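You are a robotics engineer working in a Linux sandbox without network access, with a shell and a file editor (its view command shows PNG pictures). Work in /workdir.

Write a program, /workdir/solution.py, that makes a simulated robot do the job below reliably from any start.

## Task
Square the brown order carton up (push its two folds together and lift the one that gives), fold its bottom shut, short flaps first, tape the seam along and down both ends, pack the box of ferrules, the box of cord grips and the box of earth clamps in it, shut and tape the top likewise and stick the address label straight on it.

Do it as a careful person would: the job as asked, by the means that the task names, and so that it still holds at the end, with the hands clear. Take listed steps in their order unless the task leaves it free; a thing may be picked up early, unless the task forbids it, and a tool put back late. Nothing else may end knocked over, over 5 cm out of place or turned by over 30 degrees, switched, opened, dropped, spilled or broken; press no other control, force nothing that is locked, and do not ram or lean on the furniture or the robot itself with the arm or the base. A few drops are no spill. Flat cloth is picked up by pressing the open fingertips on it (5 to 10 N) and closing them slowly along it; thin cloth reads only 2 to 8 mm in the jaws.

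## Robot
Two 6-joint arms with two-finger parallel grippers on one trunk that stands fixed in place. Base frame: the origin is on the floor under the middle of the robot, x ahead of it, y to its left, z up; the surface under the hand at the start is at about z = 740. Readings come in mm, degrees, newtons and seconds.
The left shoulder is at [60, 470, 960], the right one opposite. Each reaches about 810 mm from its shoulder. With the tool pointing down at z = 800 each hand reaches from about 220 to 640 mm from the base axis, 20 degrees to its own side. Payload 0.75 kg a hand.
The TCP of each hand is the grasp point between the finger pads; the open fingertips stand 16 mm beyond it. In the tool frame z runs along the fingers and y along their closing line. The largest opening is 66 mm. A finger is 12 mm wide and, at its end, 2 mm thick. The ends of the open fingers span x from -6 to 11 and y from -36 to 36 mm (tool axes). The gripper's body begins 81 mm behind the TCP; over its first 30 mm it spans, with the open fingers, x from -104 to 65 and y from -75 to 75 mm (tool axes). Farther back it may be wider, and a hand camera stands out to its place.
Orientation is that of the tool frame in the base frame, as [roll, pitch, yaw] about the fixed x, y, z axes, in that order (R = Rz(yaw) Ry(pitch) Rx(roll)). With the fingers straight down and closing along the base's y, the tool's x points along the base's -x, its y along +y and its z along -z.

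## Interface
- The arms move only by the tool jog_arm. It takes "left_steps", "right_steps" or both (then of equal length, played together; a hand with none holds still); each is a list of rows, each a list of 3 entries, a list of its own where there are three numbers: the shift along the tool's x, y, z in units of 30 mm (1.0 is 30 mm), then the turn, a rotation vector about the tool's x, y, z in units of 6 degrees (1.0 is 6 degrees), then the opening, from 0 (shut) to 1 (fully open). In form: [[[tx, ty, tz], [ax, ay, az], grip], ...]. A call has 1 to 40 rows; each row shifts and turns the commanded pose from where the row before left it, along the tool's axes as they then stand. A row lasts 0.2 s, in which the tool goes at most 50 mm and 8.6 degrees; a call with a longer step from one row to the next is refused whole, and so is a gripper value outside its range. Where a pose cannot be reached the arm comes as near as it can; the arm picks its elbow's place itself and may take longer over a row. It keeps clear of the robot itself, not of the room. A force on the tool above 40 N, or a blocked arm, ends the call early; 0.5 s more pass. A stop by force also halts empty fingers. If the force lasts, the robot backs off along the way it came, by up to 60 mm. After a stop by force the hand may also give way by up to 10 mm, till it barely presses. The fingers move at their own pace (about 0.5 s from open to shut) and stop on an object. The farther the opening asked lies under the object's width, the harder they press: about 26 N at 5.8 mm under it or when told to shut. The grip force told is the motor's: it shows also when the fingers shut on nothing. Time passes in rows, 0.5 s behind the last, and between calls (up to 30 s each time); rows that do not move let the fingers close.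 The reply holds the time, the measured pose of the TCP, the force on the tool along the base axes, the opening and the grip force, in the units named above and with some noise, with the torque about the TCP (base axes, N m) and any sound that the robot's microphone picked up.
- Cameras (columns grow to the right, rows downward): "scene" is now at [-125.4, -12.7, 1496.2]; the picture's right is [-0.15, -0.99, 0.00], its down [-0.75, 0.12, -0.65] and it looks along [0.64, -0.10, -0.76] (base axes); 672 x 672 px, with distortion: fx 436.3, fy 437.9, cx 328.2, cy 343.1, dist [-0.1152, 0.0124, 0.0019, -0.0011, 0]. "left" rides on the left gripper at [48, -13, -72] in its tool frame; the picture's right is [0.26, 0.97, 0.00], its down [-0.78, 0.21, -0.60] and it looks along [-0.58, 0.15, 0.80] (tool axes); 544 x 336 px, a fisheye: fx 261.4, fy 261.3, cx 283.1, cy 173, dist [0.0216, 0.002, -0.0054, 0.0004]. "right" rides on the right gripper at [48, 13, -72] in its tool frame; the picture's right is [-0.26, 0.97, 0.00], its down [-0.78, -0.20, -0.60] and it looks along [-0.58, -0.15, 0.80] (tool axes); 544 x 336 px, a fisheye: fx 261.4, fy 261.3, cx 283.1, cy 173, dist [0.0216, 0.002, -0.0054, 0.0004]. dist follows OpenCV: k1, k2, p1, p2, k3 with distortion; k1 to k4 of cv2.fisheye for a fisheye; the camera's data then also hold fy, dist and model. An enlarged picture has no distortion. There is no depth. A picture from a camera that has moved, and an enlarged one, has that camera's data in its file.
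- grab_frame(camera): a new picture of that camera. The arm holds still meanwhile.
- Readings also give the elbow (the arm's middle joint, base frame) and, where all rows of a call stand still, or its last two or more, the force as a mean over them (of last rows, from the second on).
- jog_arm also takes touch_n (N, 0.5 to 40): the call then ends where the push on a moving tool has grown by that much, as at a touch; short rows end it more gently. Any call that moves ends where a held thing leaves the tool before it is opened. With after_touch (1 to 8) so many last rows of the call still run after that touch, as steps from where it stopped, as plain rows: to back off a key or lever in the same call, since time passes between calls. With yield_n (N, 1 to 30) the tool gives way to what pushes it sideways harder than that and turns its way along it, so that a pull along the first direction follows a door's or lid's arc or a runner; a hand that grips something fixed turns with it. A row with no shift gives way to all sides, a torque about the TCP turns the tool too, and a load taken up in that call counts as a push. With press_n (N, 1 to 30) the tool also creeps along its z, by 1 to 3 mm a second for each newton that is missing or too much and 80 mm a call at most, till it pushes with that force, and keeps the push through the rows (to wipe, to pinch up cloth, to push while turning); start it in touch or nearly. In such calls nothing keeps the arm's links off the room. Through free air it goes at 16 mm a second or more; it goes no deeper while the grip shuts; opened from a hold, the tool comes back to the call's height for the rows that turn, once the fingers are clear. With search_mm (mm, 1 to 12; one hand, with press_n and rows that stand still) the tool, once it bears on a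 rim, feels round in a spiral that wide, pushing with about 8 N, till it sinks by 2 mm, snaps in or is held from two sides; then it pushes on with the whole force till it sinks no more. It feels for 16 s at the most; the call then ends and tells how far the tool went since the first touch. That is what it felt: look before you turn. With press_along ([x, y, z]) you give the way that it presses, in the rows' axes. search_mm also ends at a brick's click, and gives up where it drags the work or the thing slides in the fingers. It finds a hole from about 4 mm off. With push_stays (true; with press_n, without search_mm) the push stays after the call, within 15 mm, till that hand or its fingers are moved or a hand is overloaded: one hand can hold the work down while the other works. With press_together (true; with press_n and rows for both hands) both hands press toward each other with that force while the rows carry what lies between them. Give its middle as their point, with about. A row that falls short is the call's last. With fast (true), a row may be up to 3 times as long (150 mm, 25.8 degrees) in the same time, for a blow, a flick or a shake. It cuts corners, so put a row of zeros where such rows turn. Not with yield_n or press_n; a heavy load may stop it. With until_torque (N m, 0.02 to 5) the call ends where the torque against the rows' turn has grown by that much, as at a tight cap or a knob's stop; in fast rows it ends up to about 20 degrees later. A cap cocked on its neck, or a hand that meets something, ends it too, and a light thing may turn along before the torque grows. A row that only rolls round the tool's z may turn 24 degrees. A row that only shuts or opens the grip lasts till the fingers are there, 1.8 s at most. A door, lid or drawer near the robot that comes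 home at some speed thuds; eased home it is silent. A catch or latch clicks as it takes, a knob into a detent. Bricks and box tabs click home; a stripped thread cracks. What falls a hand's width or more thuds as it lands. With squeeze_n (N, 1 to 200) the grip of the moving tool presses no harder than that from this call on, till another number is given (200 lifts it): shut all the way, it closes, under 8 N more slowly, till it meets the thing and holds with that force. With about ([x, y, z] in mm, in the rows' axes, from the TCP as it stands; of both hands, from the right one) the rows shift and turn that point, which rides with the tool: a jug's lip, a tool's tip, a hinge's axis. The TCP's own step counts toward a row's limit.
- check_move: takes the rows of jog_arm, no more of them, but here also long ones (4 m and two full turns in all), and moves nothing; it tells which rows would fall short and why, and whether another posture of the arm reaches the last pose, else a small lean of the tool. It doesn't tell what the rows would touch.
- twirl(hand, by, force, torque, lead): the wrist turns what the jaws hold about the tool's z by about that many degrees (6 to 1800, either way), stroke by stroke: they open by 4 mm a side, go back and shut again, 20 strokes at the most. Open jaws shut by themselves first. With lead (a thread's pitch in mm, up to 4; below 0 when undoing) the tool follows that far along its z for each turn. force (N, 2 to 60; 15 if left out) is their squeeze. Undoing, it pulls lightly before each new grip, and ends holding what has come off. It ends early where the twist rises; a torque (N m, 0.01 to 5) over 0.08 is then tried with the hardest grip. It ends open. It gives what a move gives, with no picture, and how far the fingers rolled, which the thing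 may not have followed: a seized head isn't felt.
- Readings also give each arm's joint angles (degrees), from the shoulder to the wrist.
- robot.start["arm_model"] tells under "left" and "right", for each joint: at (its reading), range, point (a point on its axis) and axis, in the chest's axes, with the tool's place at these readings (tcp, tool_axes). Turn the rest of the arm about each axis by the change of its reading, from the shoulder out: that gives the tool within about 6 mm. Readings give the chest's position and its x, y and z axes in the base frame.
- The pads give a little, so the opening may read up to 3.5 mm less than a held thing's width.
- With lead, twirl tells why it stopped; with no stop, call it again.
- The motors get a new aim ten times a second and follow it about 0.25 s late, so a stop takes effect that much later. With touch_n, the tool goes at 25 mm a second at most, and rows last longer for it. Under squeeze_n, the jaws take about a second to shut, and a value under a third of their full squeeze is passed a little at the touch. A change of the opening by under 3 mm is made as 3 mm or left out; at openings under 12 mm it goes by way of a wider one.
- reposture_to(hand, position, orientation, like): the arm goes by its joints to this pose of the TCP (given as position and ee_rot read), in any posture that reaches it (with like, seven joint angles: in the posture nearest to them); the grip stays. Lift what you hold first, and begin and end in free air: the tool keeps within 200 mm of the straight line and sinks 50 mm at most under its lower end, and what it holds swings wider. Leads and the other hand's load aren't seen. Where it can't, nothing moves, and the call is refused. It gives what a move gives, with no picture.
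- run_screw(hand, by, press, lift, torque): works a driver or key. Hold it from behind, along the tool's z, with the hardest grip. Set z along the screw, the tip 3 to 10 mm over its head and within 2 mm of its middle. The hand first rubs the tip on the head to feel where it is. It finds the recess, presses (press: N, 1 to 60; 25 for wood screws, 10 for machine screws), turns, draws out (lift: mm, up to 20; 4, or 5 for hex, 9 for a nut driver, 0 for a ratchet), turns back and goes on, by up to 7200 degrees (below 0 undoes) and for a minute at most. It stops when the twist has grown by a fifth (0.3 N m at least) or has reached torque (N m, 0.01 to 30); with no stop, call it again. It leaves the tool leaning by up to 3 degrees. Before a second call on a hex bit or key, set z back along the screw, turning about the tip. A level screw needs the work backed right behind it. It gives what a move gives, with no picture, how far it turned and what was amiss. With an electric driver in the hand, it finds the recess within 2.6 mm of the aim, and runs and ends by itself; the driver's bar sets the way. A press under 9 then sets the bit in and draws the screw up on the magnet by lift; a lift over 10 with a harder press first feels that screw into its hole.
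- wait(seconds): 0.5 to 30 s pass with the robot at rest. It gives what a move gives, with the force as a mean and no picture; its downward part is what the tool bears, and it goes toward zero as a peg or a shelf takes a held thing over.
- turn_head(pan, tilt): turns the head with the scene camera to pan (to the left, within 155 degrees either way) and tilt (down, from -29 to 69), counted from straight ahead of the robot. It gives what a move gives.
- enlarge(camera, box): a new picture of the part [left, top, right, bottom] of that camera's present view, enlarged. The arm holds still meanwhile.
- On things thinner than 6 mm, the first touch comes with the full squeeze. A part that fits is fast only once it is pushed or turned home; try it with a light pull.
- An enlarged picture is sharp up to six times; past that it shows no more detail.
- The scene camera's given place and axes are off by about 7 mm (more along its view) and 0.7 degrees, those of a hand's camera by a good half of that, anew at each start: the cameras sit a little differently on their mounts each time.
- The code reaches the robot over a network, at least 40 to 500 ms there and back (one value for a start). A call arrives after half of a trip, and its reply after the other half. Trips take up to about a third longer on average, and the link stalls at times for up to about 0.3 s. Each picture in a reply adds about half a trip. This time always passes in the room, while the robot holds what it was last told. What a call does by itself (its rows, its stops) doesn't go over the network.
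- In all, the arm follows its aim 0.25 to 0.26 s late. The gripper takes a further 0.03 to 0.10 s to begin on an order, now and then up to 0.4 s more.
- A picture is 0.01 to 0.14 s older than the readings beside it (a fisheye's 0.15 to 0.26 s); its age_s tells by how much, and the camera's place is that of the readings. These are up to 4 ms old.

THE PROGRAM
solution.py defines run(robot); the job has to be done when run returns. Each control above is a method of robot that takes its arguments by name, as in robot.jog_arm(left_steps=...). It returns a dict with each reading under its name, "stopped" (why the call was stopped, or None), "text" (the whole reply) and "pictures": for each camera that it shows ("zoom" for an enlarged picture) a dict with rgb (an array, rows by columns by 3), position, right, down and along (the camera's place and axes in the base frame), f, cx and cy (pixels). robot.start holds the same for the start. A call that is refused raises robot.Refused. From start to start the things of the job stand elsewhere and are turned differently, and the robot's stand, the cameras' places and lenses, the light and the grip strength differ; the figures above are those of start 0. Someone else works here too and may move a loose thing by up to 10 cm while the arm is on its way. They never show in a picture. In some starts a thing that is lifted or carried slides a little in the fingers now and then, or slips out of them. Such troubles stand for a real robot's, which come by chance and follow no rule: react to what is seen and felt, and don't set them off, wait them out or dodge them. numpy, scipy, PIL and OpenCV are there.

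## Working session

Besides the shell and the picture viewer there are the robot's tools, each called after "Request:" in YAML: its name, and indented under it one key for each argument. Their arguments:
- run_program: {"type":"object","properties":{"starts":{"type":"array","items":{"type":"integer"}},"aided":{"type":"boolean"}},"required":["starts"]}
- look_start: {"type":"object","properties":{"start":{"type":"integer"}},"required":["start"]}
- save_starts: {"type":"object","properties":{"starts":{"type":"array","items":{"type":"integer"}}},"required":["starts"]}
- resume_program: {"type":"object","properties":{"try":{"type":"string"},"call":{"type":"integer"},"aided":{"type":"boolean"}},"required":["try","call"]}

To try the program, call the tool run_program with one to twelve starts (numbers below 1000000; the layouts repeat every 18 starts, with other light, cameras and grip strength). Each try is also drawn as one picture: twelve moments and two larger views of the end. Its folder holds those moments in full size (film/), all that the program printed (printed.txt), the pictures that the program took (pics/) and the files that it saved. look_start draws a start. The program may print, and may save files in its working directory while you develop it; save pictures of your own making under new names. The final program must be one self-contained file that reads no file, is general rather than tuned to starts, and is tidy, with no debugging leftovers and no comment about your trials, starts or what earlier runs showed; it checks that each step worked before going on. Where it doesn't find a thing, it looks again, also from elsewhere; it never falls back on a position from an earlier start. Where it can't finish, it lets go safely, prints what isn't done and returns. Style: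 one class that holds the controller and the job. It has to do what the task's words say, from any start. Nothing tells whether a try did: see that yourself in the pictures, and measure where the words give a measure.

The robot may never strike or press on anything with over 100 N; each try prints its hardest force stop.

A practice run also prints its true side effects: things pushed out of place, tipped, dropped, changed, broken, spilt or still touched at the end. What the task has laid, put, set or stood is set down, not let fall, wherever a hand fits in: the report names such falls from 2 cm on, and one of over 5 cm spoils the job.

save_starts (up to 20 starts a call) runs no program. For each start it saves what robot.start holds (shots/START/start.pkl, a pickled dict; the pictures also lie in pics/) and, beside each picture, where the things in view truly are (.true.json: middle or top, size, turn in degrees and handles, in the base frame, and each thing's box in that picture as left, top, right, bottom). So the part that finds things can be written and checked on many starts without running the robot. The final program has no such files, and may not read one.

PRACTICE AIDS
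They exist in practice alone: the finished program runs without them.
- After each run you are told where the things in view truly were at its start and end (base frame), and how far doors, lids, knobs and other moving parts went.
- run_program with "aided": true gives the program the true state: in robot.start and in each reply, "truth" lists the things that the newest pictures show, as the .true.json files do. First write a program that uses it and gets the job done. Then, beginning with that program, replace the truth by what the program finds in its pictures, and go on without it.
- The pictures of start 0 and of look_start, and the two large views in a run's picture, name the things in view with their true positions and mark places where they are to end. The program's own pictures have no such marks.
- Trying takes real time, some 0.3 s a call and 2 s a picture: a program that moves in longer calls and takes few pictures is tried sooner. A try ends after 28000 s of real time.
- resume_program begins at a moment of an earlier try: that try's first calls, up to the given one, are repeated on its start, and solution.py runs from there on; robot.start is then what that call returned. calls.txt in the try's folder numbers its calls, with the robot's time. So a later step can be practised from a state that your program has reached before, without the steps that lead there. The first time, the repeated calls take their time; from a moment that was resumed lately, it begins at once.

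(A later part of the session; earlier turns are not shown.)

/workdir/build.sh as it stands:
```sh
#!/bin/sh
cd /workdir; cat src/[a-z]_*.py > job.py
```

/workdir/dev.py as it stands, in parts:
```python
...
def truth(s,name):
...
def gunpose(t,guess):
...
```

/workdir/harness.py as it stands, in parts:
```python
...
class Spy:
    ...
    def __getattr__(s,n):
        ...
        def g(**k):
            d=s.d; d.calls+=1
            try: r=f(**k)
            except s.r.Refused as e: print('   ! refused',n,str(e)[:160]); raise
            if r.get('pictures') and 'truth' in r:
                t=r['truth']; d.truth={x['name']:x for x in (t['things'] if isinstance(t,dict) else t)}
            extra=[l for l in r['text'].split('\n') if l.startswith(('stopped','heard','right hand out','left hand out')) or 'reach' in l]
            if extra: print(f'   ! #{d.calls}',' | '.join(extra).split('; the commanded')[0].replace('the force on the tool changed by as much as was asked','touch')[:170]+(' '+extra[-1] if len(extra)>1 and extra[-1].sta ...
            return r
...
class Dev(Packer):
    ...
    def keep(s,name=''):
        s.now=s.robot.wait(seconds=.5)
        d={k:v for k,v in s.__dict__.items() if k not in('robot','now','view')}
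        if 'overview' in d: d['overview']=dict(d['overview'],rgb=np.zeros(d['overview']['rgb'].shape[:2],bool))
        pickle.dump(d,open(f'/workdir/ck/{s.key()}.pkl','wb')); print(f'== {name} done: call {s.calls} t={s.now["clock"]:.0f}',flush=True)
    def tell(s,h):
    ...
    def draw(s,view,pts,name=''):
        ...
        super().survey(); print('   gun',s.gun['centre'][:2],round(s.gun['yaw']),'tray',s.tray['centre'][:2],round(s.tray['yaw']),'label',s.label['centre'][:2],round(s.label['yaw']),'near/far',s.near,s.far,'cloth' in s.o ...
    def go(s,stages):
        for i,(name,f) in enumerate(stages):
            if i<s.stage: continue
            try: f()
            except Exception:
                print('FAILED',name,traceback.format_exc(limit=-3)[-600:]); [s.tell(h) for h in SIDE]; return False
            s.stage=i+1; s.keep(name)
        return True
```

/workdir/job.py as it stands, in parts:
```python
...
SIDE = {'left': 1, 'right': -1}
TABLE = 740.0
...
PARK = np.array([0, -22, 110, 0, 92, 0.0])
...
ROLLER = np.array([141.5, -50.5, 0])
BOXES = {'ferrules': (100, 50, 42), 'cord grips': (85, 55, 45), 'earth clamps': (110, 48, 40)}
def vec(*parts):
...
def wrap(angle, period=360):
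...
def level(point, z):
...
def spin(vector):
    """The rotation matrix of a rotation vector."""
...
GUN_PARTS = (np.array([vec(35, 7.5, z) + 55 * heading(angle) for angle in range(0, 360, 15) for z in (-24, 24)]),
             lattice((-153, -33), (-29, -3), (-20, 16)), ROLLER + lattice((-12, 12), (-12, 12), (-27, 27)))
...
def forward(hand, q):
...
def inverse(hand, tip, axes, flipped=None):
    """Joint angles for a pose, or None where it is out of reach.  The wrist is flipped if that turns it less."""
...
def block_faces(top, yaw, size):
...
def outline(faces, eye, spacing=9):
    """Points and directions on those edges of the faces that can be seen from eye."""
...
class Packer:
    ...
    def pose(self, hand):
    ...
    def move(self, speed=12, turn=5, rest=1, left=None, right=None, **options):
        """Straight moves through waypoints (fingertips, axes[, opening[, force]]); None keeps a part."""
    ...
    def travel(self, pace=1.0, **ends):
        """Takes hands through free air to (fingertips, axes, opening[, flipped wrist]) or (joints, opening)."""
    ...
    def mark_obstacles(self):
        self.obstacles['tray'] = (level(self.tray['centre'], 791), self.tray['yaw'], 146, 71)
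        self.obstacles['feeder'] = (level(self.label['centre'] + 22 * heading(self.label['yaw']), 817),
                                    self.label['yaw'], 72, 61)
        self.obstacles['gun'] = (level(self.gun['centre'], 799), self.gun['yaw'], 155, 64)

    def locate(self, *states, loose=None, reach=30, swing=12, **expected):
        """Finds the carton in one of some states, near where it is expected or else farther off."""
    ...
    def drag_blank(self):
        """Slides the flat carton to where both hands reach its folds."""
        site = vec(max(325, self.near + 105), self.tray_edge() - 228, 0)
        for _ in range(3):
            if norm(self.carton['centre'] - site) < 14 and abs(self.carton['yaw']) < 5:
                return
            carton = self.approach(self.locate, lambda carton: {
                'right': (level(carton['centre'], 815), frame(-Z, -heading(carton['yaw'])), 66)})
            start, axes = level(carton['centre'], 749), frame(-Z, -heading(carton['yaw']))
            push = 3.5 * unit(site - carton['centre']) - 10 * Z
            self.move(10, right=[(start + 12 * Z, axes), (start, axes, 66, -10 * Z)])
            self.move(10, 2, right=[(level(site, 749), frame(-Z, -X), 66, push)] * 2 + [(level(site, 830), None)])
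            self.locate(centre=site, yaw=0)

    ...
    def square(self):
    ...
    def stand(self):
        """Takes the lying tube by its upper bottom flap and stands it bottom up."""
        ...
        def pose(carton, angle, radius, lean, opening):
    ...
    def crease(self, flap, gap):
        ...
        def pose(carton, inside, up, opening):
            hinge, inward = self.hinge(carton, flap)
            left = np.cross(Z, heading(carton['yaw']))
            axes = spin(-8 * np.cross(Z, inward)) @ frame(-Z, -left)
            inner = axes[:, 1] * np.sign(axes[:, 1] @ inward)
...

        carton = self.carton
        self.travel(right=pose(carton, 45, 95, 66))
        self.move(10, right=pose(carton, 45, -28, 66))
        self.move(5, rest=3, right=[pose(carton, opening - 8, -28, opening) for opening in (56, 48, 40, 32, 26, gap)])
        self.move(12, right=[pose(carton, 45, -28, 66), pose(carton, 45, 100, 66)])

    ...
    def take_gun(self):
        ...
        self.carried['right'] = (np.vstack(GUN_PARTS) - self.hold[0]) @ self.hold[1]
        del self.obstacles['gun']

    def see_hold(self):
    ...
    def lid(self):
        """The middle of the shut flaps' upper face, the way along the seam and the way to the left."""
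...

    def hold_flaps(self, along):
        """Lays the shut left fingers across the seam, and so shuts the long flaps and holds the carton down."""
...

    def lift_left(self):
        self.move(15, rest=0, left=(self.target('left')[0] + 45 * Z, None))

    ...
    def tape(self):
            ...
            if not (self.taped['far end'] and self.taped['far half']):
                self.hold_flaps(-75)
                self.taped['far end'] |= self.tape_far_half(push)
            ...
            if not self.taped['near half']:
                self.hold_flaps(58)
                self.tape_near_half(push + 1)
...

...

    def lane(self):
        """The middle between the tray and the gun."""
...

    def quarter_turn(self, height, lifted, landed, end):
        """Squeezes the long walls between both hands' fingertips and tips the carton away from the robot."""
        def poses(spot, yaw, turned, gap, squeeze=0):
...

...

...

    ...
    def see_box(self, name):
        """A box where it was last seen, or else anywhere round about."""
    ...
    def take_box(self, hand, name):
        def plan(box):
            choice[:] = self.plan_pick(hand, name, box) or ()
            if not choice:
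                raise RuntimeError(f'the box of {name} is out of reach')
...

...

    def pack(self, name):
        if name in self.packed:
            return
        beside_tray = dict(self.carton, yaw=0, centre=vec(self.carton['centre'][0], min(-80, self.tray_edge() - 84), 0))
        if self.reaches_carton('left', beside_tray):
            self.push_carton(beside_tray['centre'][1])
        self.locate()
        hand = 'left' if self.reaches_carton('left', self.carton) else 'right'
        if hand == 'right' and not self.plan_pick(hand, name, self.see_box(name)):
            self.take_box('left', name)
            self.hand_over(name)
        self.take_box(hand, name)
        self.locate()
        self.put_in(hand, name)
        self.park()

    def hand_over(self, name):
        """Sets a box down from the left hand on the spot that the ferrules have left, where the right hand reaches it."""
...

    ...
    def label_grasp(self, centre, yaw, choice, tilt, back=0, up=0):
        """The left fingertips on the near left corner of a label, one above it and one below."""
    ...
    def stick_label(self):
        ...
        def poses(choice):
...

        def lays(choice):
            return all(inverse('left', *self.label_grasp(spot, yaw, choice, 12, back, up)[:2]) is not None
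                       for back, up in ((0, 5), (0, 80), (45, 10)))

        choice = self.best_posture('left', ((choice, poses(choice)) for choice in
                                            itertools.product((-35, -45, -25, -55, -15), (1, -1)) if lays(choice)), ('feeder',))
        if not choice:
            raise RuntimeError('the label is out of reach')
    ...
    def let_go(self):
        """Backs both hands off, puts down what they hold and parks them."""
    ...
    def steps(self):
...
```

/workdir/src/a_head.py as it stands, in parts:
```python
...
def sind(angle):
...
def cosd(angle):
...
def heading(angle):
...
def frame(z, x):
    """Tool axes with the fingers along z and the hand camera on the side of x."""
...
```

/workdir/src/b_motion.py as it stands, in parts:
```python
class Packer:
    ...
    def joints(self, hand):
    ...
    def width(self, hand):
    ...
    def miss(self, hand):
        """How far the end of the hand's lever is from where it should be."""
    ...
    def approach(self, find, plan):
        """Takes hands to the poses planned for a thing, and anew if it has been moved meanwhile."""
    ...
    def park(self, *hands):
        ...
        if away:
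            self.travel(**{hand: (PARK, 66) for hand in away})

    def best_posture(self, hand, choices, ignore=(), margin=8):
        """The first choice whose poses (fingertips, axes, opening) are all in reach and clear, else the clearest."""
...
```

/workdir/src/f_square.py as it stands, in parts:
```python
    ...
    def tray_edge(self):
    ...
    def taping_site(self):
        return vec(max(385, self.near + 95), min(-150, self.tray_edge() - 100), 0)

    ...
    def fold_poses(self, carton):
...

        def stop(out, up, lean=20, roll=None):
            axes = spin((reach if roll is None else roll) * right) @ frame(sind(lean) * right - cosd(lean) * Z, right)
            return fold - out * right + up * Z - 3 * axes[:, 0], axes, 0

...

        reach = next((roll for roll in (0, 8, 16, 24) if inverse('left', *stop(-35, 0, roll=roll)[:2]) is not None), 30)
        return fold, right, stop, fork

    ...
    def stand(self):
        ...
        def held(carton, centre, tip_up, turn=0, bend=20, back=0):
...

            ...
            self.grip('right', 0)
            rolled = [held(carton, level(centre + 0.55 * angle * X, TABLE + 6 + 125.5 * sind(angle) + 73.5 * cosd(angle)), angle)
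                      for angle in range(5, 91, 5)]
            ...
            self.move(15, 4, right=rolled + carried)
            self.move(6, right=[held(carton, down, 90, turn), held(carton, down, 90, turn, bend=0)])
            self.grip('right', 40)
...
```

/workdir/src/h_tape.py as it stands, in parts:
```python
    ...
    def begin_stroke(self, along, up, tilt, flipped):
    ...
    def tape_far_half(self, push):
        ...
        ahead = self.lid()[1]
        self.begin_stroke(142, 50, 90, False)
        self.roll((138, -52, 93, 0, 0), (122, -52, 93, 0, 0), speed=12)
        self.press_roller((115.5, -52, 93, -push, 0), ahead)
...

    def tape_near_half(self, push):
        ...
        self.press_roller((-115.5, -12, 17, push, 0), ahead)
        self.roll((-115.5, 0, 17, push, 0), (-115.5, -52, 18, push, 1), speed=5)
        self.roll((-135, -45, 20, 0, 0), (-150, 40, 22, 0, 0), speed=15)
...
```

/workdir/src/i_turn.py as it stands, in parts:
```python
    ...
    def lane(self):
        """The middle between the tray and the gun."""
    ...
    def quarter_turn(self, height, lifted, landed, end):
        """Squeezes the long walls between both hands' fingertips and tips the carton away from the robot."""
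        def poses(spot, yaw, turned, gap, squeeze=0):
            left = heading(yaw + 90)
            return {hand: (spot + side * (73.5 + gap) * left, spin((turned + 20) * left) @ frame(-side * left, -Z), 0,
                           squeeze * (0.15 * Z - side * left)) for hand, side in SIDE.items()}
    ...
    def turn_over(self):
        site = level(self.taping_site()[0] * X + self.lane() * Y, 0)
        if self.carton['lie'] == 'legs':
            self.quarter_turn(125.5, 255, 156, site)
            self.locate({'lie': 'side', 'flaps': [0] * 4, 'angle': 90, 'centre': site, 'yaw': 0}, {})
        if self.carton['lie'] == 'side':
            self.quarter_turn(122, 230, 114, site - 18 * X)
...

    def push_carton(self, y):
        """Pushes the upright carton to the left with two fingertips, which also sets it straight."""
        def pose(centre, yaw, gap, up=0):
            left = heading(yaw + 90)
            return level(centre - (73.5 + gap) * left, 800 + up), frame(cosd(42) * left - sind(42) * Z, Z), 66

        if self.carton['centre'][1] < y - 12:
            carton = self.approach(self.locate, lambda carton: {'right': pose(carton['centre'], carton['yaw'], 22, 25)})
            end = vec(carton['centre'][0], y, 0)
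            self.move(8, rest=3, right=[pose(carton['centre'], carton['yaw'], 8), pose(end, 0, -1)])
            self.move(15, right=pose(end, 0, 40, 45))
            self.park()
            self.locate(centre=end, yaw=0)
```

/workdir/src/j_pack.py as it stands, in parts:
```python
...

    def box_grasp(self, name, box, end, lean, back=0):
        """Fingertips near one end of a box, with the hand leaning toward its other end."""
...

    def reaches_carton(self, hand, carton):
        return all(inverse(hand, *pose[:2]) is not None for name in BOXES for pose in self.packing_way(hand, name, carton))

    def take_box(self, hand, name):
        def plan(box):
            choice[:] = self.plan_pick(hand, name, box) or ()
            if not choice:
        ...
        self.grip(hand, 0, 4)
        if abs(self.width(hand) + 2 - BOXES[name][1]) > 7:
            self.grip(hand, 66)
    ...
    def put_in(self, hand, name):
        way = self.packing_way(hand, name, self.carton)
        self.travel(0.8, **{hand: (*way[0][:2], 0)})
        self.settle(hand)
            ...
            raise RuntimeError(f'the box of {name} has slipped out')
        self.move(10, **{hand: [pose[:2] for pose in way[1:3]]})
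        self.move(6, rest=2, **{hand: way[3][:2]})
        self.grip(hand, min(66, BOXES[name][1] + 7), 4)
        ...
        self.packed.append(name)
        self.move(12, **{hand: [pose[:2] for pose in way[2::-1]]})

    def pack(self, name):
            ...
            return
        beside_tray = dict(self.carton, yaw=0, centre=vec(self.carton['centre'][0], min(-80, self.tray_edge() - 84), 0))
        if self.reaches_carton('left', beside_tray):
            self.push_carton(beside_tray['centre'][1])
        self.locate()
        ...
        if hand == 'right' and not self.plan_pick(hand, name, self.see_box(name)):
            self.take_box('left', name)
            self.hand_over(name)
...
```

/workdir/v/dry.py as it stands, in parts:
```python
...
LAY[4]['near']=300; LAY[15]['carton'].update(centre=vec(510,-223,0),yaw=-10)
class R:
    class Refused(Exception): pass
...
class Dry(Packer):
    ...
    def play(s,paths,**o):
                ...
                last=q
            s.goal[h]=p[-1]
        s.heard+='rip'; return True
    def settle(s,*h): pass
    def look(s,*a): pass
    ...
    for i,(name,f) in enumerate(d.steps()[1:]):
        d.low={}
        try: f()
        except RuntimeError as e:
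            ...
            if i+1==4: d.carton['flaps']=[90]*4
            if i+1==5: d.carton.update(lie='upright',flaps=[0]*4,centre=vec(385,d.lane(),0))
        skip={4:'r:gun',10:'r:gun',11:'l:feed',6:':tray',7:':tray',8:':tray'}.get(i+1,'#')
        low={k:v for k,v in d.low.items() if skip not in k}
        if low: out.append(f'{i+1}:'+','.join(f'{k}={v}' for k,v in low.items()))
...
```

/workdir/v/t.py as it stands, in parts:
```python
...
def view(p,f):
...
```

```bash
cd /workdir && python3 - <<'E'
p='src/e_survey.py'; s=open(p).read()
s=s.replace("(level(self.tray['centre'], 791), self.tray['yaw'], 146, 71)","(level(self.tray['centre'], 790), self.tray['yaw'], 125, 56)")
s=s.replace("""        self.obstacles['gun'] = (level(self.gun['centre'], 799), self.gun['yaw'], 155, 64)
""","""        for name, top, *halves in (('roll', (35, 7.5, 29), 55, 55), ('handle', (-90, -16, 18), 65, 15),
                                   ('roller', (115, -35, 29), 40, 28)):
            self.obstacles[name] = (self.gun['centre'] + spin(self.gun['yaw'] * Z) @ top, self.gun['yaw'], *halves)
""")
open(p,'w').write(s)
p='src/h_tape.py'; s=open(p).read()
s=s.replace("        del self.obstacles['gun']\n","        for part in ('roll', 'handle', 'roller'):\n            del self.obstacles[part]\n")
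open(p,'w').write(s)
p='src/g_flaps.py'; s=open(p).read()
s=s.replace("spin(-8 * np.cross","spin(-6 * np.cross").replace("""        self.travel(right=pose(carton, 45, 95, 66))
        self.move(10, right=pose(carton, 45, -28, 66))
""","""        self.travel(right=pose(carton, 90, 92, 66))
        self.move(12, right=[pose(carton, 45, 45, 66), pose(carton, 45, -28, 66)])
""").replace("right=[pose(carton, 45, -28, 66), pose(carton, 45, 100, 66)])","right=[pose(carton, 45, -28, 66), pose(carton, 45, 45, 66), pose(carton, 90, 92, 66)])")
open(p,'w').write(s)
p='v/dry.py'; s=open(p).read()
s=s.replace("{4:'r:gun',10:'r:gun',11:'l:feed',6:':tray',7:':tray',8:':tray'}.get(i+1,'#')","{4:('r:roll','r:hand'),10:('r:roll','r:hand'),11:('l:feed',),6:(':tray',),7:(':tray',),8:(':tray',)}.get(i+1,())").replace("if skip not in k}","if not any(x in k for x in skip)}")
s=s.replace("            s.goal[h]=p[-1]\n","            s.goal[h]=p[-1]\n            if V: print('   ',traceback.extract_stack()[-3].name,traceback.extract_stack()[-3].lineno,h[0],len(p),forward(h,last)[0],last)\n").replace("class R:","import os; V=os.environ.get('V')\nclass R:")
s=s.replace("        d.low={}\n","        d.low={}; V=os.environ.get('V')==str(i+1)\n")
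open(p,'w').write(s)
E
./build.sh; cd v; cat > t4.py <<'E'
from dry import *
import job
d=Dry(3); d.square()
on=job.nearest
def nr(h,t,a,n):
    r=on(h,t,a,n); print(t,r,[inverse(h,t,a,f) for f in(0,1)] if r is None else ''); return r
job.nearest=nr
try: d.stand()
except RuntimeError as e: print(e)
E
python3 t4.py | awk 'NR%4==0' | tail -22;  python3 t4.py | tail -2
```

```text
[ 301. -470. 1315.] None [None, None]
[ 184. -134. 1026.] [104.  -4. 127. -74.  78.  37.] 
[ 184. -254. 1116.] [114. -34. 134. -69.  94.  18.] 
[ 213. -126.  900.] [ 99.  17. 133. -86.  70.  63.] 
[ 227. -121.  900.] [ 96.  17. 133. -89.  68.  63.] 
[ 249. -121.  942.] [ 88.   4. 130. -80.  57.  45.] 
[ 274. -121.  973.] [ 80.  -3. 124. -64.  49.  23.] 
[ 300. -121.  996.] [ 70.  -5. 116. -43.  46.  -1.] 
[ 328. -121. 1012.] [ 61.  -3. 106. -23.  50. -22.] 
[ 356. -121. 1020.] [ 53.   3.  95.  -7.  58. -37.] 
[ 384. -121. 1020.] [ 46.  10.  83.   4.  69. -46.] 
[ 411. -121. 1011.] [ 40.  20.  70.  12.  80. -51.] 
[ 437. -121.  994.] [ 35.  32.  55.  18.  92. -52.] 
[ 461. -121.  969.] [ 32.  47.  34.  24. 106. -50.] 
the right hand cannot reach [ 462. -121. 1023.]
[ 461. -121. 1010.] None [None, None]
the right hand cannot reach [ 462. -121. 1023.]
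```

```bash
cd /workdir && python3 - <<'E'
p='src/f_square.py'; s=open(p).read()
old=s[s.index("            rolled = [held"):s.index("            self.move(6, right=[held(carton, down")]
new='''            way = []
            for part in np.linspace(0.04, 1, 25):
                angle, turned = np.interp(part, (0, 0.55, 0.75), (0, 75, 90)), np.interp(part, (0.42, 0.95), (0, 1))
                height = 125.5 * sind(angle) + 73.5 * cosd(angle) + np.interp(part, (0, 0.4), (4, 24))
                way.append(held(carton, level(centre + turned ** 2 * (site - centre), TABLE + height), angle, turned * turn))
            down = level(site, TABLE + 124.5)
            self.move(18, 5, right=way)
'''
s=s.replace(old,new)
s=s.replace("if inverse('left', *stop(-35, 0, roll=roll)[:2]) is not None), 30)","if all(\n            inverse('left', *stop(-25, up, roll=roll)[:2]) is not None for up in (0, 60))), 30)")
s=s.replace("max(385, self.near + 95), min(-150,","max(378, self.near + 90), min(-155,")
open(p,'w').write(s)
E
cat > v/dryall.sh <<'E'
cd /workdir; ./build.sh; cd v; (python3 dry.py 0 1 2 3 4 5 6 7 8 > d1.txt 2>&1 & python3 dry.py 9 10 11 12 13 14 15 16 17 > d2.txt 2>&1; wait); cat d1.txt d2.txt | sed 's/hand cannot reach/!/g; s/the //g' | cut -c1-330
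E
sh v/dryall.sh
```

```text
0 621s/3 1:l:tray=-4 [4 FAIL begin_stroke:1234 right ! [ 554. -141. 1151.]] 4:r:jump=20 5:r:roll=7 6:by=r 7:by=r 8:by=r 9:r:jump=23 10:r:jump=20,r:plat=7
1 611s/3 1:l:tray=0 [4 FAIL begin_stroke:1234 right ! [ 554. -141. 1151.]] 5:r:roll=-4 [6 FAIL plan:1399 box of ferrules is out of reach] 6:handover=1 7:handover=1,by=r [8 FAIL plan:1399 box of earth clamps is out of reach] 8:handover=1 10:r:plat=7
2 660s/3 1:l:tray=0 [4 FAIL begin_stroke:1234 right ! [ 554. -141. 1151.]] 5:r:roll=3 6:by=r 7:handover=1,by=r 8:handover=1,by=r 9:r:jump=23 10:r:plat=7
3 629s/3 1:l:tray=0 [4 FAIL begin_stroke:1234 right ! [ 554. -141. 1151.]] 4:r:jump=25 6:by=r 7:by=r 8:handover=1,by=r 9:r:jump=23 10:r:jump=25,r:plat=7
4 546s/3 1:l:tray=-7 [4 FAIL begin_stroke:1234 right ! [ 566. -142. 1151.]] [5 FAIL quarter_turn:1321 left ! [ 390. -206.  995.]] 6:by=r 7:by=r [8 FAIL plan:1399 box of earth clamps is out of reach] 9:r:jump=24 10:r:plat=7
5 581s/3 1:l:tray=0 [4 FAIL begin_stroke:1234 right ! [ 554. -141. 1151.]] 5:r:roll=6 [6 FAIL plan:1399 box of ferrules is out of reach] 6:handover=1 [7 FAIL plan:1399 box of cord grips is out of reach] 7:handover=1 [8 FAIL plan:1399 box of earth clamps is out of reach] 8:handover=1 9:r:jump=22 10:r:plat=7
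6 635s/3 1:l:tray=0 [4 FAIL begin_stroke:1234 right ! [ 554. -141. 1151.]] 5:r:roll=-3 6:handover=1,by=r 7:by=r 8:by=r 9:r:roll=-2,r:jump=23 10:r:plat=7
7 634s/2 1:l:tray=0 [4 FAIL begin_stroke:1234 right ! [ 554. -141. 1151.]] 4:r:jump=21 5:r:roll=-1 6:by=r 7:by=r 8:handover=1,by=r 9:r:roll=7,r:jump=23 10:r:jump=21,r:plat=7
8 614s/2 1:l:tray=0 [4 FAIL begin_stroke:1234 right ! [ 554. -141. 1151.]] [6 FAIL plan:1399 box of ferrules is out of reach] 6:handover=1 7:handover=1,by=r [8 FAIL plan:1399 box of earth clamps is out of reach] 8:handover=1 9:r:jump=23 10:r:plat=7
9 644s/3 1:l:tray=0 [4 FAIL begin_stroke:1234 right ! [ 554. -141. 1151.]] 6:by=r 7:by=r 8:handover=1,by=r 9:r:jump=23 10:r:plat=7
10 639s/3 1:l:tray=0 [4 FAIL begin_stroke:1234 right ! [ 554. -141. 1151.]] 4:r:jump=24 6:by=r 7:by=r 8:handover=1,by=r 9:r:jump=23 10:r:jump=24,r:plat=7 11:l:plat=-5
11 514s/3 1:l:tray=0 [4 FAIL begin_stroke:1234 right ! [ 554. -141. 1151.]] 4:r:jump=20 5:r:roll=-2 [6 FAIL plan:1399 box of ferrules is out of reach] 6:handover=1 [7 FAIL plan:1399 box of cord grips is out of reach] 7:handover=1 [8 FAIL plan:1399 box of earth clamps is out of reach] 8:handover=1 [10 FAIL begin_stroke:1234 right
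12 637s/3 1:l:tray=0 [4 FAIL begin_stroke:1234 right ! [ 554. -141. 1151.]] 5:r:roll=-3 6:by=r 7:by=r 8:handover=1,by=r 9:r:jump=23 10:r:plat=7
13 10s/0 [1 FAIL push_folds:932 left ! [ 334. -140.  799.]]
14 652s/3 1:l:tray=0 [4 FAIL begin_stroke:1234 right ! [ 554. -141. 1151.]] 4:r:jump=23 5:r:roll=-3 6:by=r 7:handover=1,by=r 8:handover=1,by=r 10:r:jump=23,r:plat=7
15 599s/3 1:l:tray=0 [4 FAIL begin_stroke:1234 right ! [ 554. -141. 1151.]] 5:r:roll=-3 6:by=r [7 FAIL set_box_down:1419 left ! [349.  37. 842.]] 7:handover=1 [8 FAIL set_box_down:1423 left ! [376.  35. 826.]] 8:handover=1 9:r:jump=23 10:r:plat=7 11:l:clot=6,l:plat=-5
16 621s/3 1:l:tray=-4 [4 FAIL begin_stroke:1234 right ! [ 554. -142. 1151.]] 5:r:roll=-4,l:tray=6 6:by=r 7:by=r 8:by=r 9:r:roll=-2,r:jump=23 10:r:plat=7
17 506s/2 1:l:tray=0 [4 FAIL begin_stroke:1234 right ! [ 554. -141. 1151.]] 5:r:roll=-3 [6 FAIL plan:1399 box of ferrules is out of reach] 6:handover=1 [7 FAIL plan:1399 box of cord grips is out of reach] 7:handover=1 [8 FAIL plan:1399 box of earth clamps is out of reach] 8:handover=1 [10 FAIL begin_stroke:1234 right ! [ 554.  -
```

```bash
cd /workdir && python3 - <<'E'
def sub(p,*pairs):
    s=open(p).read()
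    for a,b in pairs:
        assert a in s,(p,a)
        s=s.replace(a,b)
    open(p,'w').write(s)
open('v/ed.py','w').write('''def sub(p,*pairs):
    p='/workdir/'+p; s=open(p).read()
    for a,b in pairs:
        assert a in s,(p,a)
        s=s.replace(a,b)
    open(p,'w').write(s)
def cut(p,a,b,new):
    p='/workdir/'+p; s=open(p).read(); i=s.index(a); j=s.index(b,i+1) if b else len(s)
    open(p,'w').write(s[:i]+new+s[j:])
''')
sub('src/f_square.py',("""            axes = spin((reach if roll is None else roll) * right) @ frame(sind(lean) * right - cosd(lean) * Z, right)
""","""            roll = reach if roll is None else roll
            lean = min(lean, 24 - roll / 5)
            axes = frame(spin(roll * right) @ (sind(lean) * right - cosd(lean) * Z), spin(-roll * Z) @ right)
"""))
sub('src/h_tape.py',("self.begin_stroke(142, 50, 90, False)","self.begin_stroke(132, 45, 74, False)"),
 ("self.roll((138, -52, 93, 0, 0), (122","self.roll((140, 0, 86, 0, 0), (136, -52, 93, 0, 0), (122"),
 ("(-115.5, -52, 18, push, 1)","(-115.5, -50, 20, push, 1)"))
sub('src/i_turn.py',("turned + 20","turned + 5"),
 ("site = level(self.taping_site()[0] * X + self.lane() * Y, 0)","site = vec(max(345, self.near + 90), self.lane(), 0)"),
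 ("self.quarter_turn(125.5, 255, 156, site)","self.quarter_turn(125.5, 255, 156, site + 25 * X)"),
 ("'centre': site, 'yaw': 0}, {})\n        if self.carton['lie'] == 'side'","'centre': site + 25 * X, 'yaw': 0}, {})\n        if self.carton['lie'] == 'side'"))
import sys; sys.path.insert(0,'v')
from ed import *
cut('src/i_turn.py',"    def push_carton",None,'''    def push_carton(self, y):
        """Pushes the upright carton sideways with two fingertips, which also sets it straight."""
        def pose(centre, yaw, gap, up=0):
            push = -SIDE[hand] * heading(yaw + 90)
            return level(centre - (73.5 + gap) * push, 803 + up), frame(cosd(42) * push - sind(42) * Z, Z), 66

        if abs(self.carton['centre'][1] - y) > 12:
            hand = 'left' if self.carton['centre'][1] > y else 'right'
            carton = self.approach(self.locate, lambda carton: {hand: pose(carton['centre'], carton['yaw'], 22, 25)})
            end = vec(carton['centre'][0], y, 0)
            self.move(8, rest=3, **{hand: [pose(carton['centre'], carton['yaw'], 8), pose(end, 0, -1)]})
            self.move(15, **{hand: pose(end, 0, 40, 45)})
            self.park()
            self.locate(centre=end, yaw=0)
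''')
cut('src/j_pack.py',"    def box_grasp","    def reaches_carton",'''    def box_grasp(self, name, box, end, lean, skew, back=0):
        """Fingertips near one end of a box, with the hand leaning toward its other end."""
        toward = end * heading(box['yaw'] + skew)
        axes = frame(-cosd(lean) * Z - sind(lean) * toward, toward)
        tip = box['centre'] - (BOXES[name][0] / 2 - 28) * end * heading(box['yaw']) - 16 * Z
        return tip - back * axes[:, 2], axes, 66

    def packing_way(self, hand, name, carton):
        """Poses from above the carton down to where a box is let go; the first two go to the ends, rolled a little."""
        slot = {'ferrules': -1, 'cord grips': 1, 'earth clamps': 0}[name]
        length, _, height = BOXES[name]
        ahead = heading(carton['yaw'])
        left = np.cross(Z, ahead)
        side = SIDE[hand] * left
        low = TABLE + 7 + height - 16 + (9 if slot else 3)
        return [(level(carton['centre'] + slot * along * ahead - across * side, z),
                 spin(-roll * slot * left) @ frame(-cosd(lean) * Z - sind(lean) * side, side))
                for along, across, z, lean, roll in ((25, length / 2 - 28, 980, 40, 6), (30, length / 2 - 26, 920, 32, 9),
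                                                     (46, 33, low + 50, 27, 15), (52, 33, low, 27, 15))]

    def plan_pick(self, hand, name, box, skews=(0,)):
        return self.best_posture(hand, ((choice, [self.box_grasp(name, box, *choice, back) for back in (0, 70)])
                                        for skew in skews for choice in itertools.product((1, -1), (34, 40, 46), (skew,))),
                                 ignore=('tray',))

''')
sub('src/j_pack.py',("def take_box(self, hand, name):","def take_box(self, hand, name, skews=(0,)):"),("self.plan_pick(hand, name, box) or ()","self.plan_pick(hand, name, box, skews) or ()"),
("self.take_box('left', name)","self.take_box('left', name, (0, 12, -12, 24, -24))"),("min(-80, self.tray_edge() - 84)","min(-75, self.tray_edge() - 84)"),
("BOXES[name][1]) > 7:","BOXES[name][1]) > 7 + abs(choice[2]) / 3:"),
("inverse(hand, *pose[:2]) is not None for name","inverse(hand, *pose) is not None for name"),
("(*way[0][:2], 0)","(*way[0], 0)"),("[pose[:2] for pose in way[1:3]]","way[1:3]"),("way[3][:2]","way[3]"),("[pose[:2] for pose in way[2::-1]]","way[2::-1]"),
("        if self.reaches_carton('left', beside_tray):\n","        if not self.packed and self.reaches_carton('left', beside_tray):\n"))
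E
sh v/dryall.sh
```

```text
0 698s/3 1:l:tray=2 4:r:jump=20 6:by=r 7:by=r 8:by=r 9:r:jump=20 10:r:jump=20 11:l:plat=-11
1 706s/3 1:l:tray=0 6:by=l 7:by=l 8:by=l 9:r:jump=20 11:l:plat=-11
2 707s/2 1:l:tray=0 6:by=l 7:by=l 8:by=l 9:r:jump=20 11:l:plat=-11
3 699s/3 1:l:tray=0 4:r:jump=25 6:by=l 7:by=l 8:by=l 9:r:jump=20 10:r:jump=25 11:l:plat=-11
4 686s/3 1:l:tray=-1 [5 FAIL quarter_turn:1324 left ! [ 415. -206.  896.]] 6:by=r 7:by=r 8:handover=1,by=r 9:r:jump=24
5 711s/3 1:l:tray=0 6:by=l 7:by=l 8:by=l 9:r:jump=20 11:l:plat=-11
6 704s/3 1:l:tray=0 6:by=l 7:by=l 8:by=l 9:r:jump=20 11:l:plat=-11
7 703s/3 1:l:tray=0 4:r:jump=21 6:by=l 7:by=l 8:by=l 9:r:jump=20 10:r:jump=21 11:l:plat=-11
8 718s/3 1:l:tray=0 6:by=l 7:by=l 8:by=l 9:r:jump=20 11:l:plat=-11
9 717s/3 1:l:tray=0 6:by=l 7:by=l 8:by=l 9:r:jump=20 11:l:plat=-11
10 706s/3 1:l:tray=0 4:r:jump=24 6:by=l 7:by=l 8:by=l 9:r:jump=20 10:r:jump=24 11:l:plat=-13
11 720s/2 1:l:tray=0 4:r:jump=20 6:by=l 7:by=l 8:by=l 9:r:jump=20 10:r:jump=20 11:l:plat=-11
12 705s/3 1:l:tray=0 6:by=l 7:by=l 8:by=l 9:r:jump=20 11:l:plat=-11
13 550s/2 1:l:tray=-7,r:roll=-8 3:r:jump=22 [4 FAIL hold_flaps:1205 left ! [ 436. -213.  966.]] [5 FAIL quarter_turn:1323 left ! [ 370. -254.  995.]] 6:by=r 7:by=r 8:by=r 9:r:roll=1,r:jump=31 [10 FAIL hold_flaps:1205 left ! [ 443. -213.  902.]] 11:l:plat=7
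14 715s/3 1:l:tray=0 4:r:jump=23 6:by=l 7:by=l 8:by=l 9:r:jump=20 10:r:jump=23 11:l:plat=-3
15 693s/3 1:l:tray=0 [6 FAIL plan:1405 box of ferrules is out of reach] 7:by=l 8:by=l 9:r:jump=20 11:l:clot=6,l:plat=-13
16 699s/3 1:l:tray=2 6:by=r 7:by=r 8:by=r 9:r:jump=20 11:l:plat=-11
17 708s/3 1:l:tray=0 6:by=l 7:by=l 8:by=l 9:r:jump=21 11:l:plat=-11
```

```bash
cd /workdir && python3 - <<'E'
import sys; sys.path.insert(0,'v')
from ed import *
sub('src/f_square.py',("24 - roll / 5","23 - roll / 5"),("""        site = vec(max(325, self.near + 105), self.tray_edge() - 228, 0)
""","""        site = vec(max(325, self.near + 105), self.tray_edge() - 228, 0)
        site[1] = np.clip(self.gun['centre'][1] + 300, site[1], site[1] + 12)
"""))
cut('src/i_turn.py',"    def lane","    def quarter_turn","")
sub('src/i_turn.py',("self.lane(), 0)","self.tray_edge() - 192, 0)"))
cut('src/h_tape.py',"    def hold_flaps","    def lift_left",'''    def hold_flaps(self, along, aside, turn):
        """Lays the shut left fingers across the seam, and so shuts the long flaps and holds the carton down."""
        top, ahead, left = self.lid()
        axes, spot = spin(turn * Z) @ frame(-sind(66) * left - cosd(66) * Z, Z), top + along * ahead + aside * left
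        if min(self.carton['flaps'][1::2]) < 80:
            self.travel(left=(spot - 18 * left + 85 * Z, axes, 0))
            self.move(6, left=[(spot - 18 * left + 50 * Z, axes), (spot - 6 * left + 22 * Z, axes, 0, -3 * Z)])
        else:
            self.travel(left=(spot + 40 * Z, axes, 0))
        self.move(6, rest=2, left=(spot + 5 * Z, axes, 0, -16 * Z))
        self.locate(flaps=[90] * 4, reach=15)

''')
sub('src/h_tape.py',("self.hold_flaps(-75)","self.hold_flaps(-75, -16, 0)"),("self.hold_flaps(58)","self.hold_flaps(55, 6, 10)"))
cut('src/j_pack.py',"    def pack(self","    def hand_over",'''    def pack(self, name):
        if name in self.packed:
            return
        self.locate()
        beside_tray = dict(self.carton, yaw=0, centre=vec(self.carton['centre'][0], min(-75, self.tray_edge() - 84), 0))
        hand = 'left' if self.reaches_carton('left', beside_tray) else 'right'
        if hand == 'right' and not self.plan_pick(hand, name, self.see_box(name)):
            self.take_box('left', name, (0, 12, -12, 24, -24))
            self.hand_over(name)
        self.take_box(hand, name)
        if hand == 'left' and not self.packed:
            self.park(hand)
            self.push_carton(beside_tray['centre'][1])
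        self.put_in(hand, name)
        self.park()

''')
sub('src/b_motion.py',("self.travel(**{hand: (PARK, 66) for hand in away})","self.travel(**{hand: (PARK, 0 if self.holding[hand] else 66) for hand in away})"))
cut('src/k_label.py',"        def lays","        if not choice",'''        def lays(choice):
            return [self.label_grasp(spot, yaw, choice, 14, back, up) for back, up in ((0, 6), (0, 80), (45, 12))]

        choice = self.best_posture('left', ((choice, poses(choice)) for choice in itertools.product((-35, -45, -55, -65, -25), (1, -1))
                                            if self.best_posture('left', [(choice, lays(choice))], ('carton',))), ('feeder',))
        print(choice)
''')
sub('src/k_label.py',("choice, 12,","choice, 14,"))
sub('v/dry.py',("d.lane()","d.tray_edge()-192"))
cut('harness.py',"    def go(s,stages)",None,'''    def thing(s,k): return next((v for n,v in s.truth.items() if k in n),None)
    def true_hold(s):
        g=s.thing('tape gun')
        if not g: return ''
        import dev
        tip,ax=s.pose('right'); c,G=dev.gunpose([g],ax@s.hold[1].T); z=G.T@ax
        return f"true tip {G.T@(tip-c)} lean {np.degrees(np.arctan2(z[0,2],-z[2,2])):.1f} roller err {c+G@ROLLER-tip-ax@s.lever['right']}"
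    def see_hold(s):
        try: super().see_hold()
        finally:
            tip,ax=s.pose('right'); print(f'   #{s.calls} hold',s.hold[0],round(np.degrees(np.arcsin(s.hold[1][0,2])),1),'w',s.width('right'),s.true_hold())
            s.draw(s.last,tip+(np.vstack(GUN_PARTS)-s.hold[0])@s.hold[1]@ax.T)
    def look(s,*a): s.last=super().look(*a); return s.last
    def roll(s,*p,**k):
        try: r=super().roll(*p,**k); return r
        finally:
            if any(p[-1][3:]): print(f'   #{s.calls} roll',p[-1],'miss',s.miss('right'),'drift',s.drift,'dq',(s.joints('right')-s.goal['right'][0]),s.heard.replace('heard: ',''))
    def see_tape(s):
        r=super().see_tape(); print('   tape',r,s.taped); return r
    def find_box(s,view,name,*a,**k):
        b=super().find_box(view,name,*a,**k); t=s.thing('box of '+name)
        print(f"   #{s.calls} {name} q{b['quality']:.2f}",b['centre'][:2],t and ((b['centre']-t['centre'])[:2],round(wrap(b['yaw']-t['yaw'],180))))
        if b['quality']<.5: s.draw(view,outline(block_faces(b['centre'],b['yaw'],BOXES[name])[:1],view['position'],4)[0])
        return b
    def put_in(s,h,name):
        w=s.width(h); super().put_in(h,name); s.park(); s.look(level(s.carton['centre'],820),180); t=s.thing('box of '+name)
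        print('   in',h,w,t and ((t['centre']-level(s.carton['centre'],740))@spin(Z*s.carton['yaw']),t['yaw'],t['tilt']))
    def attempt(s,f):
        try: f(); return True
        except (RuntimeError,s.robot.Refused) as e:
            tb=[x for x in traceback.extract_tb(e.__traceback__) if x.filename.endswith('job.py')]
            print(f'FAILED #{s.calls}',e,[(x.name,x.lineno) for x in tb][-4:]); return False
    def go(s,upto=99,tries=2,stages=None):
        if 'gun' in s.obstacles: del s.obstacles['gun']; s.mark_obstacles()
        for i,(name,f) in enumerate((stages or s.steps())[:upto+1]):
            if i<s.stage: continue
            for k in range(tries):
                if s.attempt(f): break
                [s.tell(h) for h in SIDE]; s.let_go()
            else: return False
            s.stage=i+1; s.keep(name)
        return True
''')
sub('harness.py',("('robot','now','view')","('robot','now','view','last')"),("extra=[l for l in r['text'].split('\\n') if l.startswith(('stopped','heard',","extra=[l for l in r['text'].split('\\n') if l.startswith(('stopped','heard',"),
("            if extra: print(","            if extra and not all(l in('heard: rip','heard: snap') for l in extra): print("))
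E
sh v/dryall.sh | grep -v '^(' | sed 's/[0-9]*:r:jump=2[0-9]//g; s/[678]:by=[lr]//g; s/1:l:tray=[0-9]//'; grep -h '^(' v/d1.txt v/d2.txt | tr '\n' ' '
cat > solution.py <<'E'
import sys; sys.path.insert(0,'/workdir')
from harness import *
def run(robot):
    Dev(robot).go(tries=2)
E
```

```text
None
0 648s/3 1:l:tray=-2  5:l:tray=4      [11 FAIL stick_label:1502 label is out of reach]
None
1 657s/3 1:l:tray=-3 5:l:tray=3     [11 FAIL stick_label:1502 label is out of reach]
2 714s/3 1:l:tray=-2 5:l:tray=3     11:l:clot=4
3 703s/3 1:l:tray=-3  5:l:tray=3     
4 721s/3 1:l:tray=-2 5:l:tray=3   8:handover=1,by=r 
5 716s/3  5:l:tray=7    
6 708s/3 1:l:tray=-2 5:l:tray=6    
7 706s/3 1:l:tray=-3  5:l:tray=3      11:l:clot=5
8 718s/3  5:l:tray=5     11:l:clot=0
None
9 676s/3  5:l:tray=3     [11 FAIL stick_label:1502 label is out of reach]
None
10 661s/3 1:l:tray=-3  5:l:tray=3      [11 FAIL stick_label:1502 label is out of reach]
11 722s/3 1:l:tray=-3  5:l:tray=3     
12 701s/3 1:l:tray=-3 5:l:tray=3    
None
13 661s/3 1:l:tray=-10,r:roll=-3  4:r:plat=-1 5:l:tray=5    9:r:roll=8,r:jump=25 10:r:plat=-1 [11 FAIL stick_label:1502 label is out of reach]
14 713s/3       
None
15 675s/3      [11 FAIL stick_label:1502 label is out of reach]
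16 693s/3 1:l:tray=-3 5:l:tray=3    
17 699s/3 1:l:tray=-3 5:l:tray=3    
(-65, 1) (-55, 1) (-25, 1) (-55, 1) (-55, 1) (-55, 1) (-55, 1) (-55, 1) (-55, 1) (-55, 1) (-55, 1) (-55, 1) 
```

Request:
resume_program:
  try: "079_start3"
  call: 62
  aided: true

```text
start 3: the program ran to its end; ended at 331 s after 92 calls; force stops 4, the hardest at 59 N; side effects: none; picture: runs/081_start3/film.png
truly, at the start (base frame, mm): brown order carton middle [385.0, -100.0, 742.0], turned -75.0 degrees; box of ferrules middle [299.0, 115.0, 765.0], turned -87.0 degrees; brown order carton inside top [337.0, -113.0, 813.0], turned -75.0 degrees; box of cord grips middle [391.0, 115.0, 766.0], turned -94.0 degrees; box of earth clamps middle [483.0, 115.0, 764.0], turned -88.0 degrees; address label middle [470.0, 266.0, 815.0], turned -87.0 degrees; order tray middle [391.0, 115.0, 745.0], turned -90.0 degrees; brown order carton left bottom flap middle [293.0, -93.0, 748.0], turned to 0.0 degrees (shut 90.0, open 0.0); brown order carton front bottom flap middle [297.0, -124.0, 742.0], turned to 0.0 degrees (shut 90.0, open 0.0); brown order carton left wall middle [377.0, -71.0, 748.0], turned to 2.0 degrees (shut 90.0, open 0.0); label feeder middle [503.0, 268.0, 777.0], turned -87.0 degrees; brown order carton left top flap middle [462.0, -48.0, 748.0], turned to 0.0 degrees (shut 90.0, open 0.0); brown order carton back bottom flap middle [333.0, -259.0, 751.0], turned to 0.0 degrees (shut 90.0, open 0.0); brown order carton front top flap middle [473.0, -76.0, 742.0], turned to 0.0 degrees (shut 90.0, open 0.0); brown order carton back wall middle [421.0, -235.0, 751.0], turned to 178.0 degrees (shut 90.0, open 0.0); brown order carton back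 top flap middle [510.0, -211.0, 751.0], turned to 0.0 degrees (shut 90.0, open 0.0)
truly, at the end (base frame, mm): brown order carton middle [322.0, -82.0, 742.0], turned -91.0 degrees; box of ferrules middle [299.0, 115.0, 765.0], turned -87.0 degrees; brown order carton inside top [272.0, -81.0, 813.0], turned -91.0 degrees; box of cord grips middle [391.0, 115.0, 766.0], turned -94.0 degrees; box of earth clamps middle [483.0, 115.0, 764.0], turned -88.0 degrees; address label middle [470.0, 266.0, 815.0], turned -87.0 degrees; green tape gun middle [511.0, -467.0, 769.0], turned 3.0 degrees; brown order carton right wall middle [319.0, -252.0, 744.0], turned to 2.0 degrees (shut 90.0, open 0.0); brown order carton right bottom flap middle [231.0, -250.0, 744.0], turned to -0.0 degrees (shut 90.0, open 0.0); orange work t-shirt middle [573.0, 519.0, 780.0], its own corners (two of the hem, then the upper outer ends) [[451.0, 522.0, 742.0], [582.0, 531.0, 742.0], [475.0, 406.0, 749.0], [488.0, 583.0, 741.0]], the middle of its top edge [688.0, 493.0, 745.0], 14% lying open; brown order carton right top flap middle [406.0, -253.0, 744.0], turned to -0.0 degrees (shut 90.0, open 0.0); brown order carton back wall middle [319.0, -222.0, 751.0], turned to 178.0 degrees (shut 90.0, open 0.0); label feeder middle [503.0, 268.0, 777.0], turned -87.0 degrees; brown order carton back bottom flap middle [228.0, -220.0, 750.0], turned to 0.5 degrees (shut 90.0, open 0.0); brown order carton back top flap middle [411.0, -223.0, 751.0], turned to 0.0 degrees (shut 90.0, open 0.0)
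truly, parts that move: brown order carton left bottom flap turns from 90 (shut) to 0 (open) degrees: 0 at the start, 0 to 0.3 on the way, 0.2 at the end; brown order carton front bottom flap turns from 90 (shut) to 0 (open) degrees: 0 at the start, 0 to 0.1 on the way, 0.1 at the end; brown order carton left wall turns from 90 (shut) to 0 (open) degrees: 2 at the start, 2 to 2 on the way, 2 at the end; brown order carton left top flap turns from 90 (shut) to 0 (open) degrees: 0 at the start, 0 to 0 on the way, 0 at the end; brown order carton back bottom flap turns from 90 (shut) to 0 (open) degrees: 0 at the start, 0 to 0.5 on the way, 0.5 at the end; brown order carton front top flap turns from 90 (shut) to 0 (open) degrees: 0 at the start, 0 to 0.1 on the way, 0.1 at the end; brown order carton back wall turns from 90 (shut) to 0 (open) degrees: 178 at the start, 178 to 178 on the way, 178 at the end; brown order carton back top flap turns from 90 (shut) to 0 (open) degrees: 0 at the start, 0 to 0 on the way, 0 at the end
| err [-53.2   0.2] 1.1 z742 tilt 0 th 2.0 
== squaring the carton up done: call 123 t=260
   #124 tube [344.7 -62.5] yaw -0.6 ang 85 [0 0 0 0] q0.27 | err [23.9 89.5] 0.4 z742 tilt 0 th 2.0 
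   #125 tube [277.4 -61.9] yaw -0.5 ang 86 [0 0 0 0] q0.27 | err [-43.4  90.1] 0.5 z742 tilt 0 th 2.0 
   #127 tube [284.3 -62. ] yaw 0.1 ang 86 [0 0 0 0] q0.24 | err [-36.5  90. ] 1.1 z742 tilt 0 th 2.0 
   #128 tube [344.7 -61.9] yaw -0.9 ang 85 [0 0 0 0] q0.28 | err [23.9 90.1] 0.1 z742 tilt 0 th 2.0 
   #130 tube [356.7 -61.5] yaw 0.5 ang 86 [0 0 0 0] q0.26 | err [35.9 90.5] 1.5 z742 tilt 0 th 2.0 
   #131 tube [280.  -62.7] yaw 0.9 ang 86 [0 0 0 0] q0.26 | err [-40.7  89.2] 1.9 z742 tilt 0 th 2.0 
   #133 tube [277. -62.] yaw -0.5 ang 86 [0 0 0 0] q0.26 | err [-43.7  90. ] 0.5 z742 tilt 0 th 2.0 
   #134 tube [344.3 -61.2] yaw -0.4 ang 85 [0 0 0 0] q0.27 | err [23.5 90.7] 0.6 z742 tilt 0 th 2.0 
FAILED #134 a thing does not stay where it is seen [('stand', 988), ('approach', 486)]
   #134 L [ 298.3  469.1 1052.8] err [-2.7 -0.9 -2.6] [ 0.1  0.7 -0.1] w 65.7 0.1 q [  0 -22 111   0  92   0]
   #134 R [138.5 -82.1 916.4] err [-0.3  0.1  0.7] [-0.1  0.   0.3] w 66.0 0.0 q [109  20 121 -76  77  55]
   #137 tube [344.3 -62.7] yaw -0.6 ang 86 [0 0 0 0] q0.27 | err [23.5 89.2] 0.4 z742 tilt 0 th 2.0 
   #138 tube [277.  -61.7] yaw -0.6 ang 85 [0 0 0 0] q0.27 | err [-43.7  90.2] 0.4 z742 tilt 0 th 2.0 
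   #140 tube [277.  -61.7] yaw -0.6 ang 85 [0 0 0 0] q0.24 | err [-43.7  90.2] 0.4 z742 tilt 0 th 2.0 
   #141 tube [344.7 -61.7] yaw -0.6 ang 85 [0 0 0 0] q0.27 | err [23.9 90.2] 0.4 z742 tilt 0 th 2.0 
   #143 tube [344.3 -60.2] yaw -0.4 ang 85 [0 0 0 0] q0.25 | err [23.5 91.7] 0.6 z742 tilt 0 th 2.0 
   #144 tube [344.2 -61.7] yaw -0.6 ang 85 [0 0 0 0] q0.27 | err [23.4 90.2] 0.4 z742 tilt 0 th 2.0 
   #153 legs [ 368.  -159.9] yaw 8.0 ang 85 [0 0 0 0] q0.05 | err [47.2 -7.9] 9.0 z742 tilt 0 th 2.0 
   #153 tube [344.5 -62.5] yaw -0.6 ang 85 [0 0 0 0] q0.26 | err [23.8 89.5] 0.4 z742 tilt 0 th 2.0 
   #154 legs [287.2 -39.6] yaw 1.5 ang 88 [0 0 0 0] q0.18 | err [-33.5 112.3] 2.5 z742 tilt 0 th 2.0 
   #154 tube [277.3 -61.7] yaw -0.6 ang 86 [0 0 0 0] q0.27 | err [-43.5  90.2] 0.4 z742 tilt 0 th 2.0 
FAILED #154 the carton does not stand [('stand', 1006)]
   #154 L [ 297.8  468.7 1052.7] err [-3.3 -1.3 -2.7] [ 0.1  0.7 -0.2] w 65.7 0.0 q [  0 -22 111   0  92   0]
   #154 R [ 300.  -470.4 1060.2] err [-1.  -0.4  4.8] [-0.3 -0.9  0.6] w 66.0 0.0 q [  0 -23 110   0  92   0]
```

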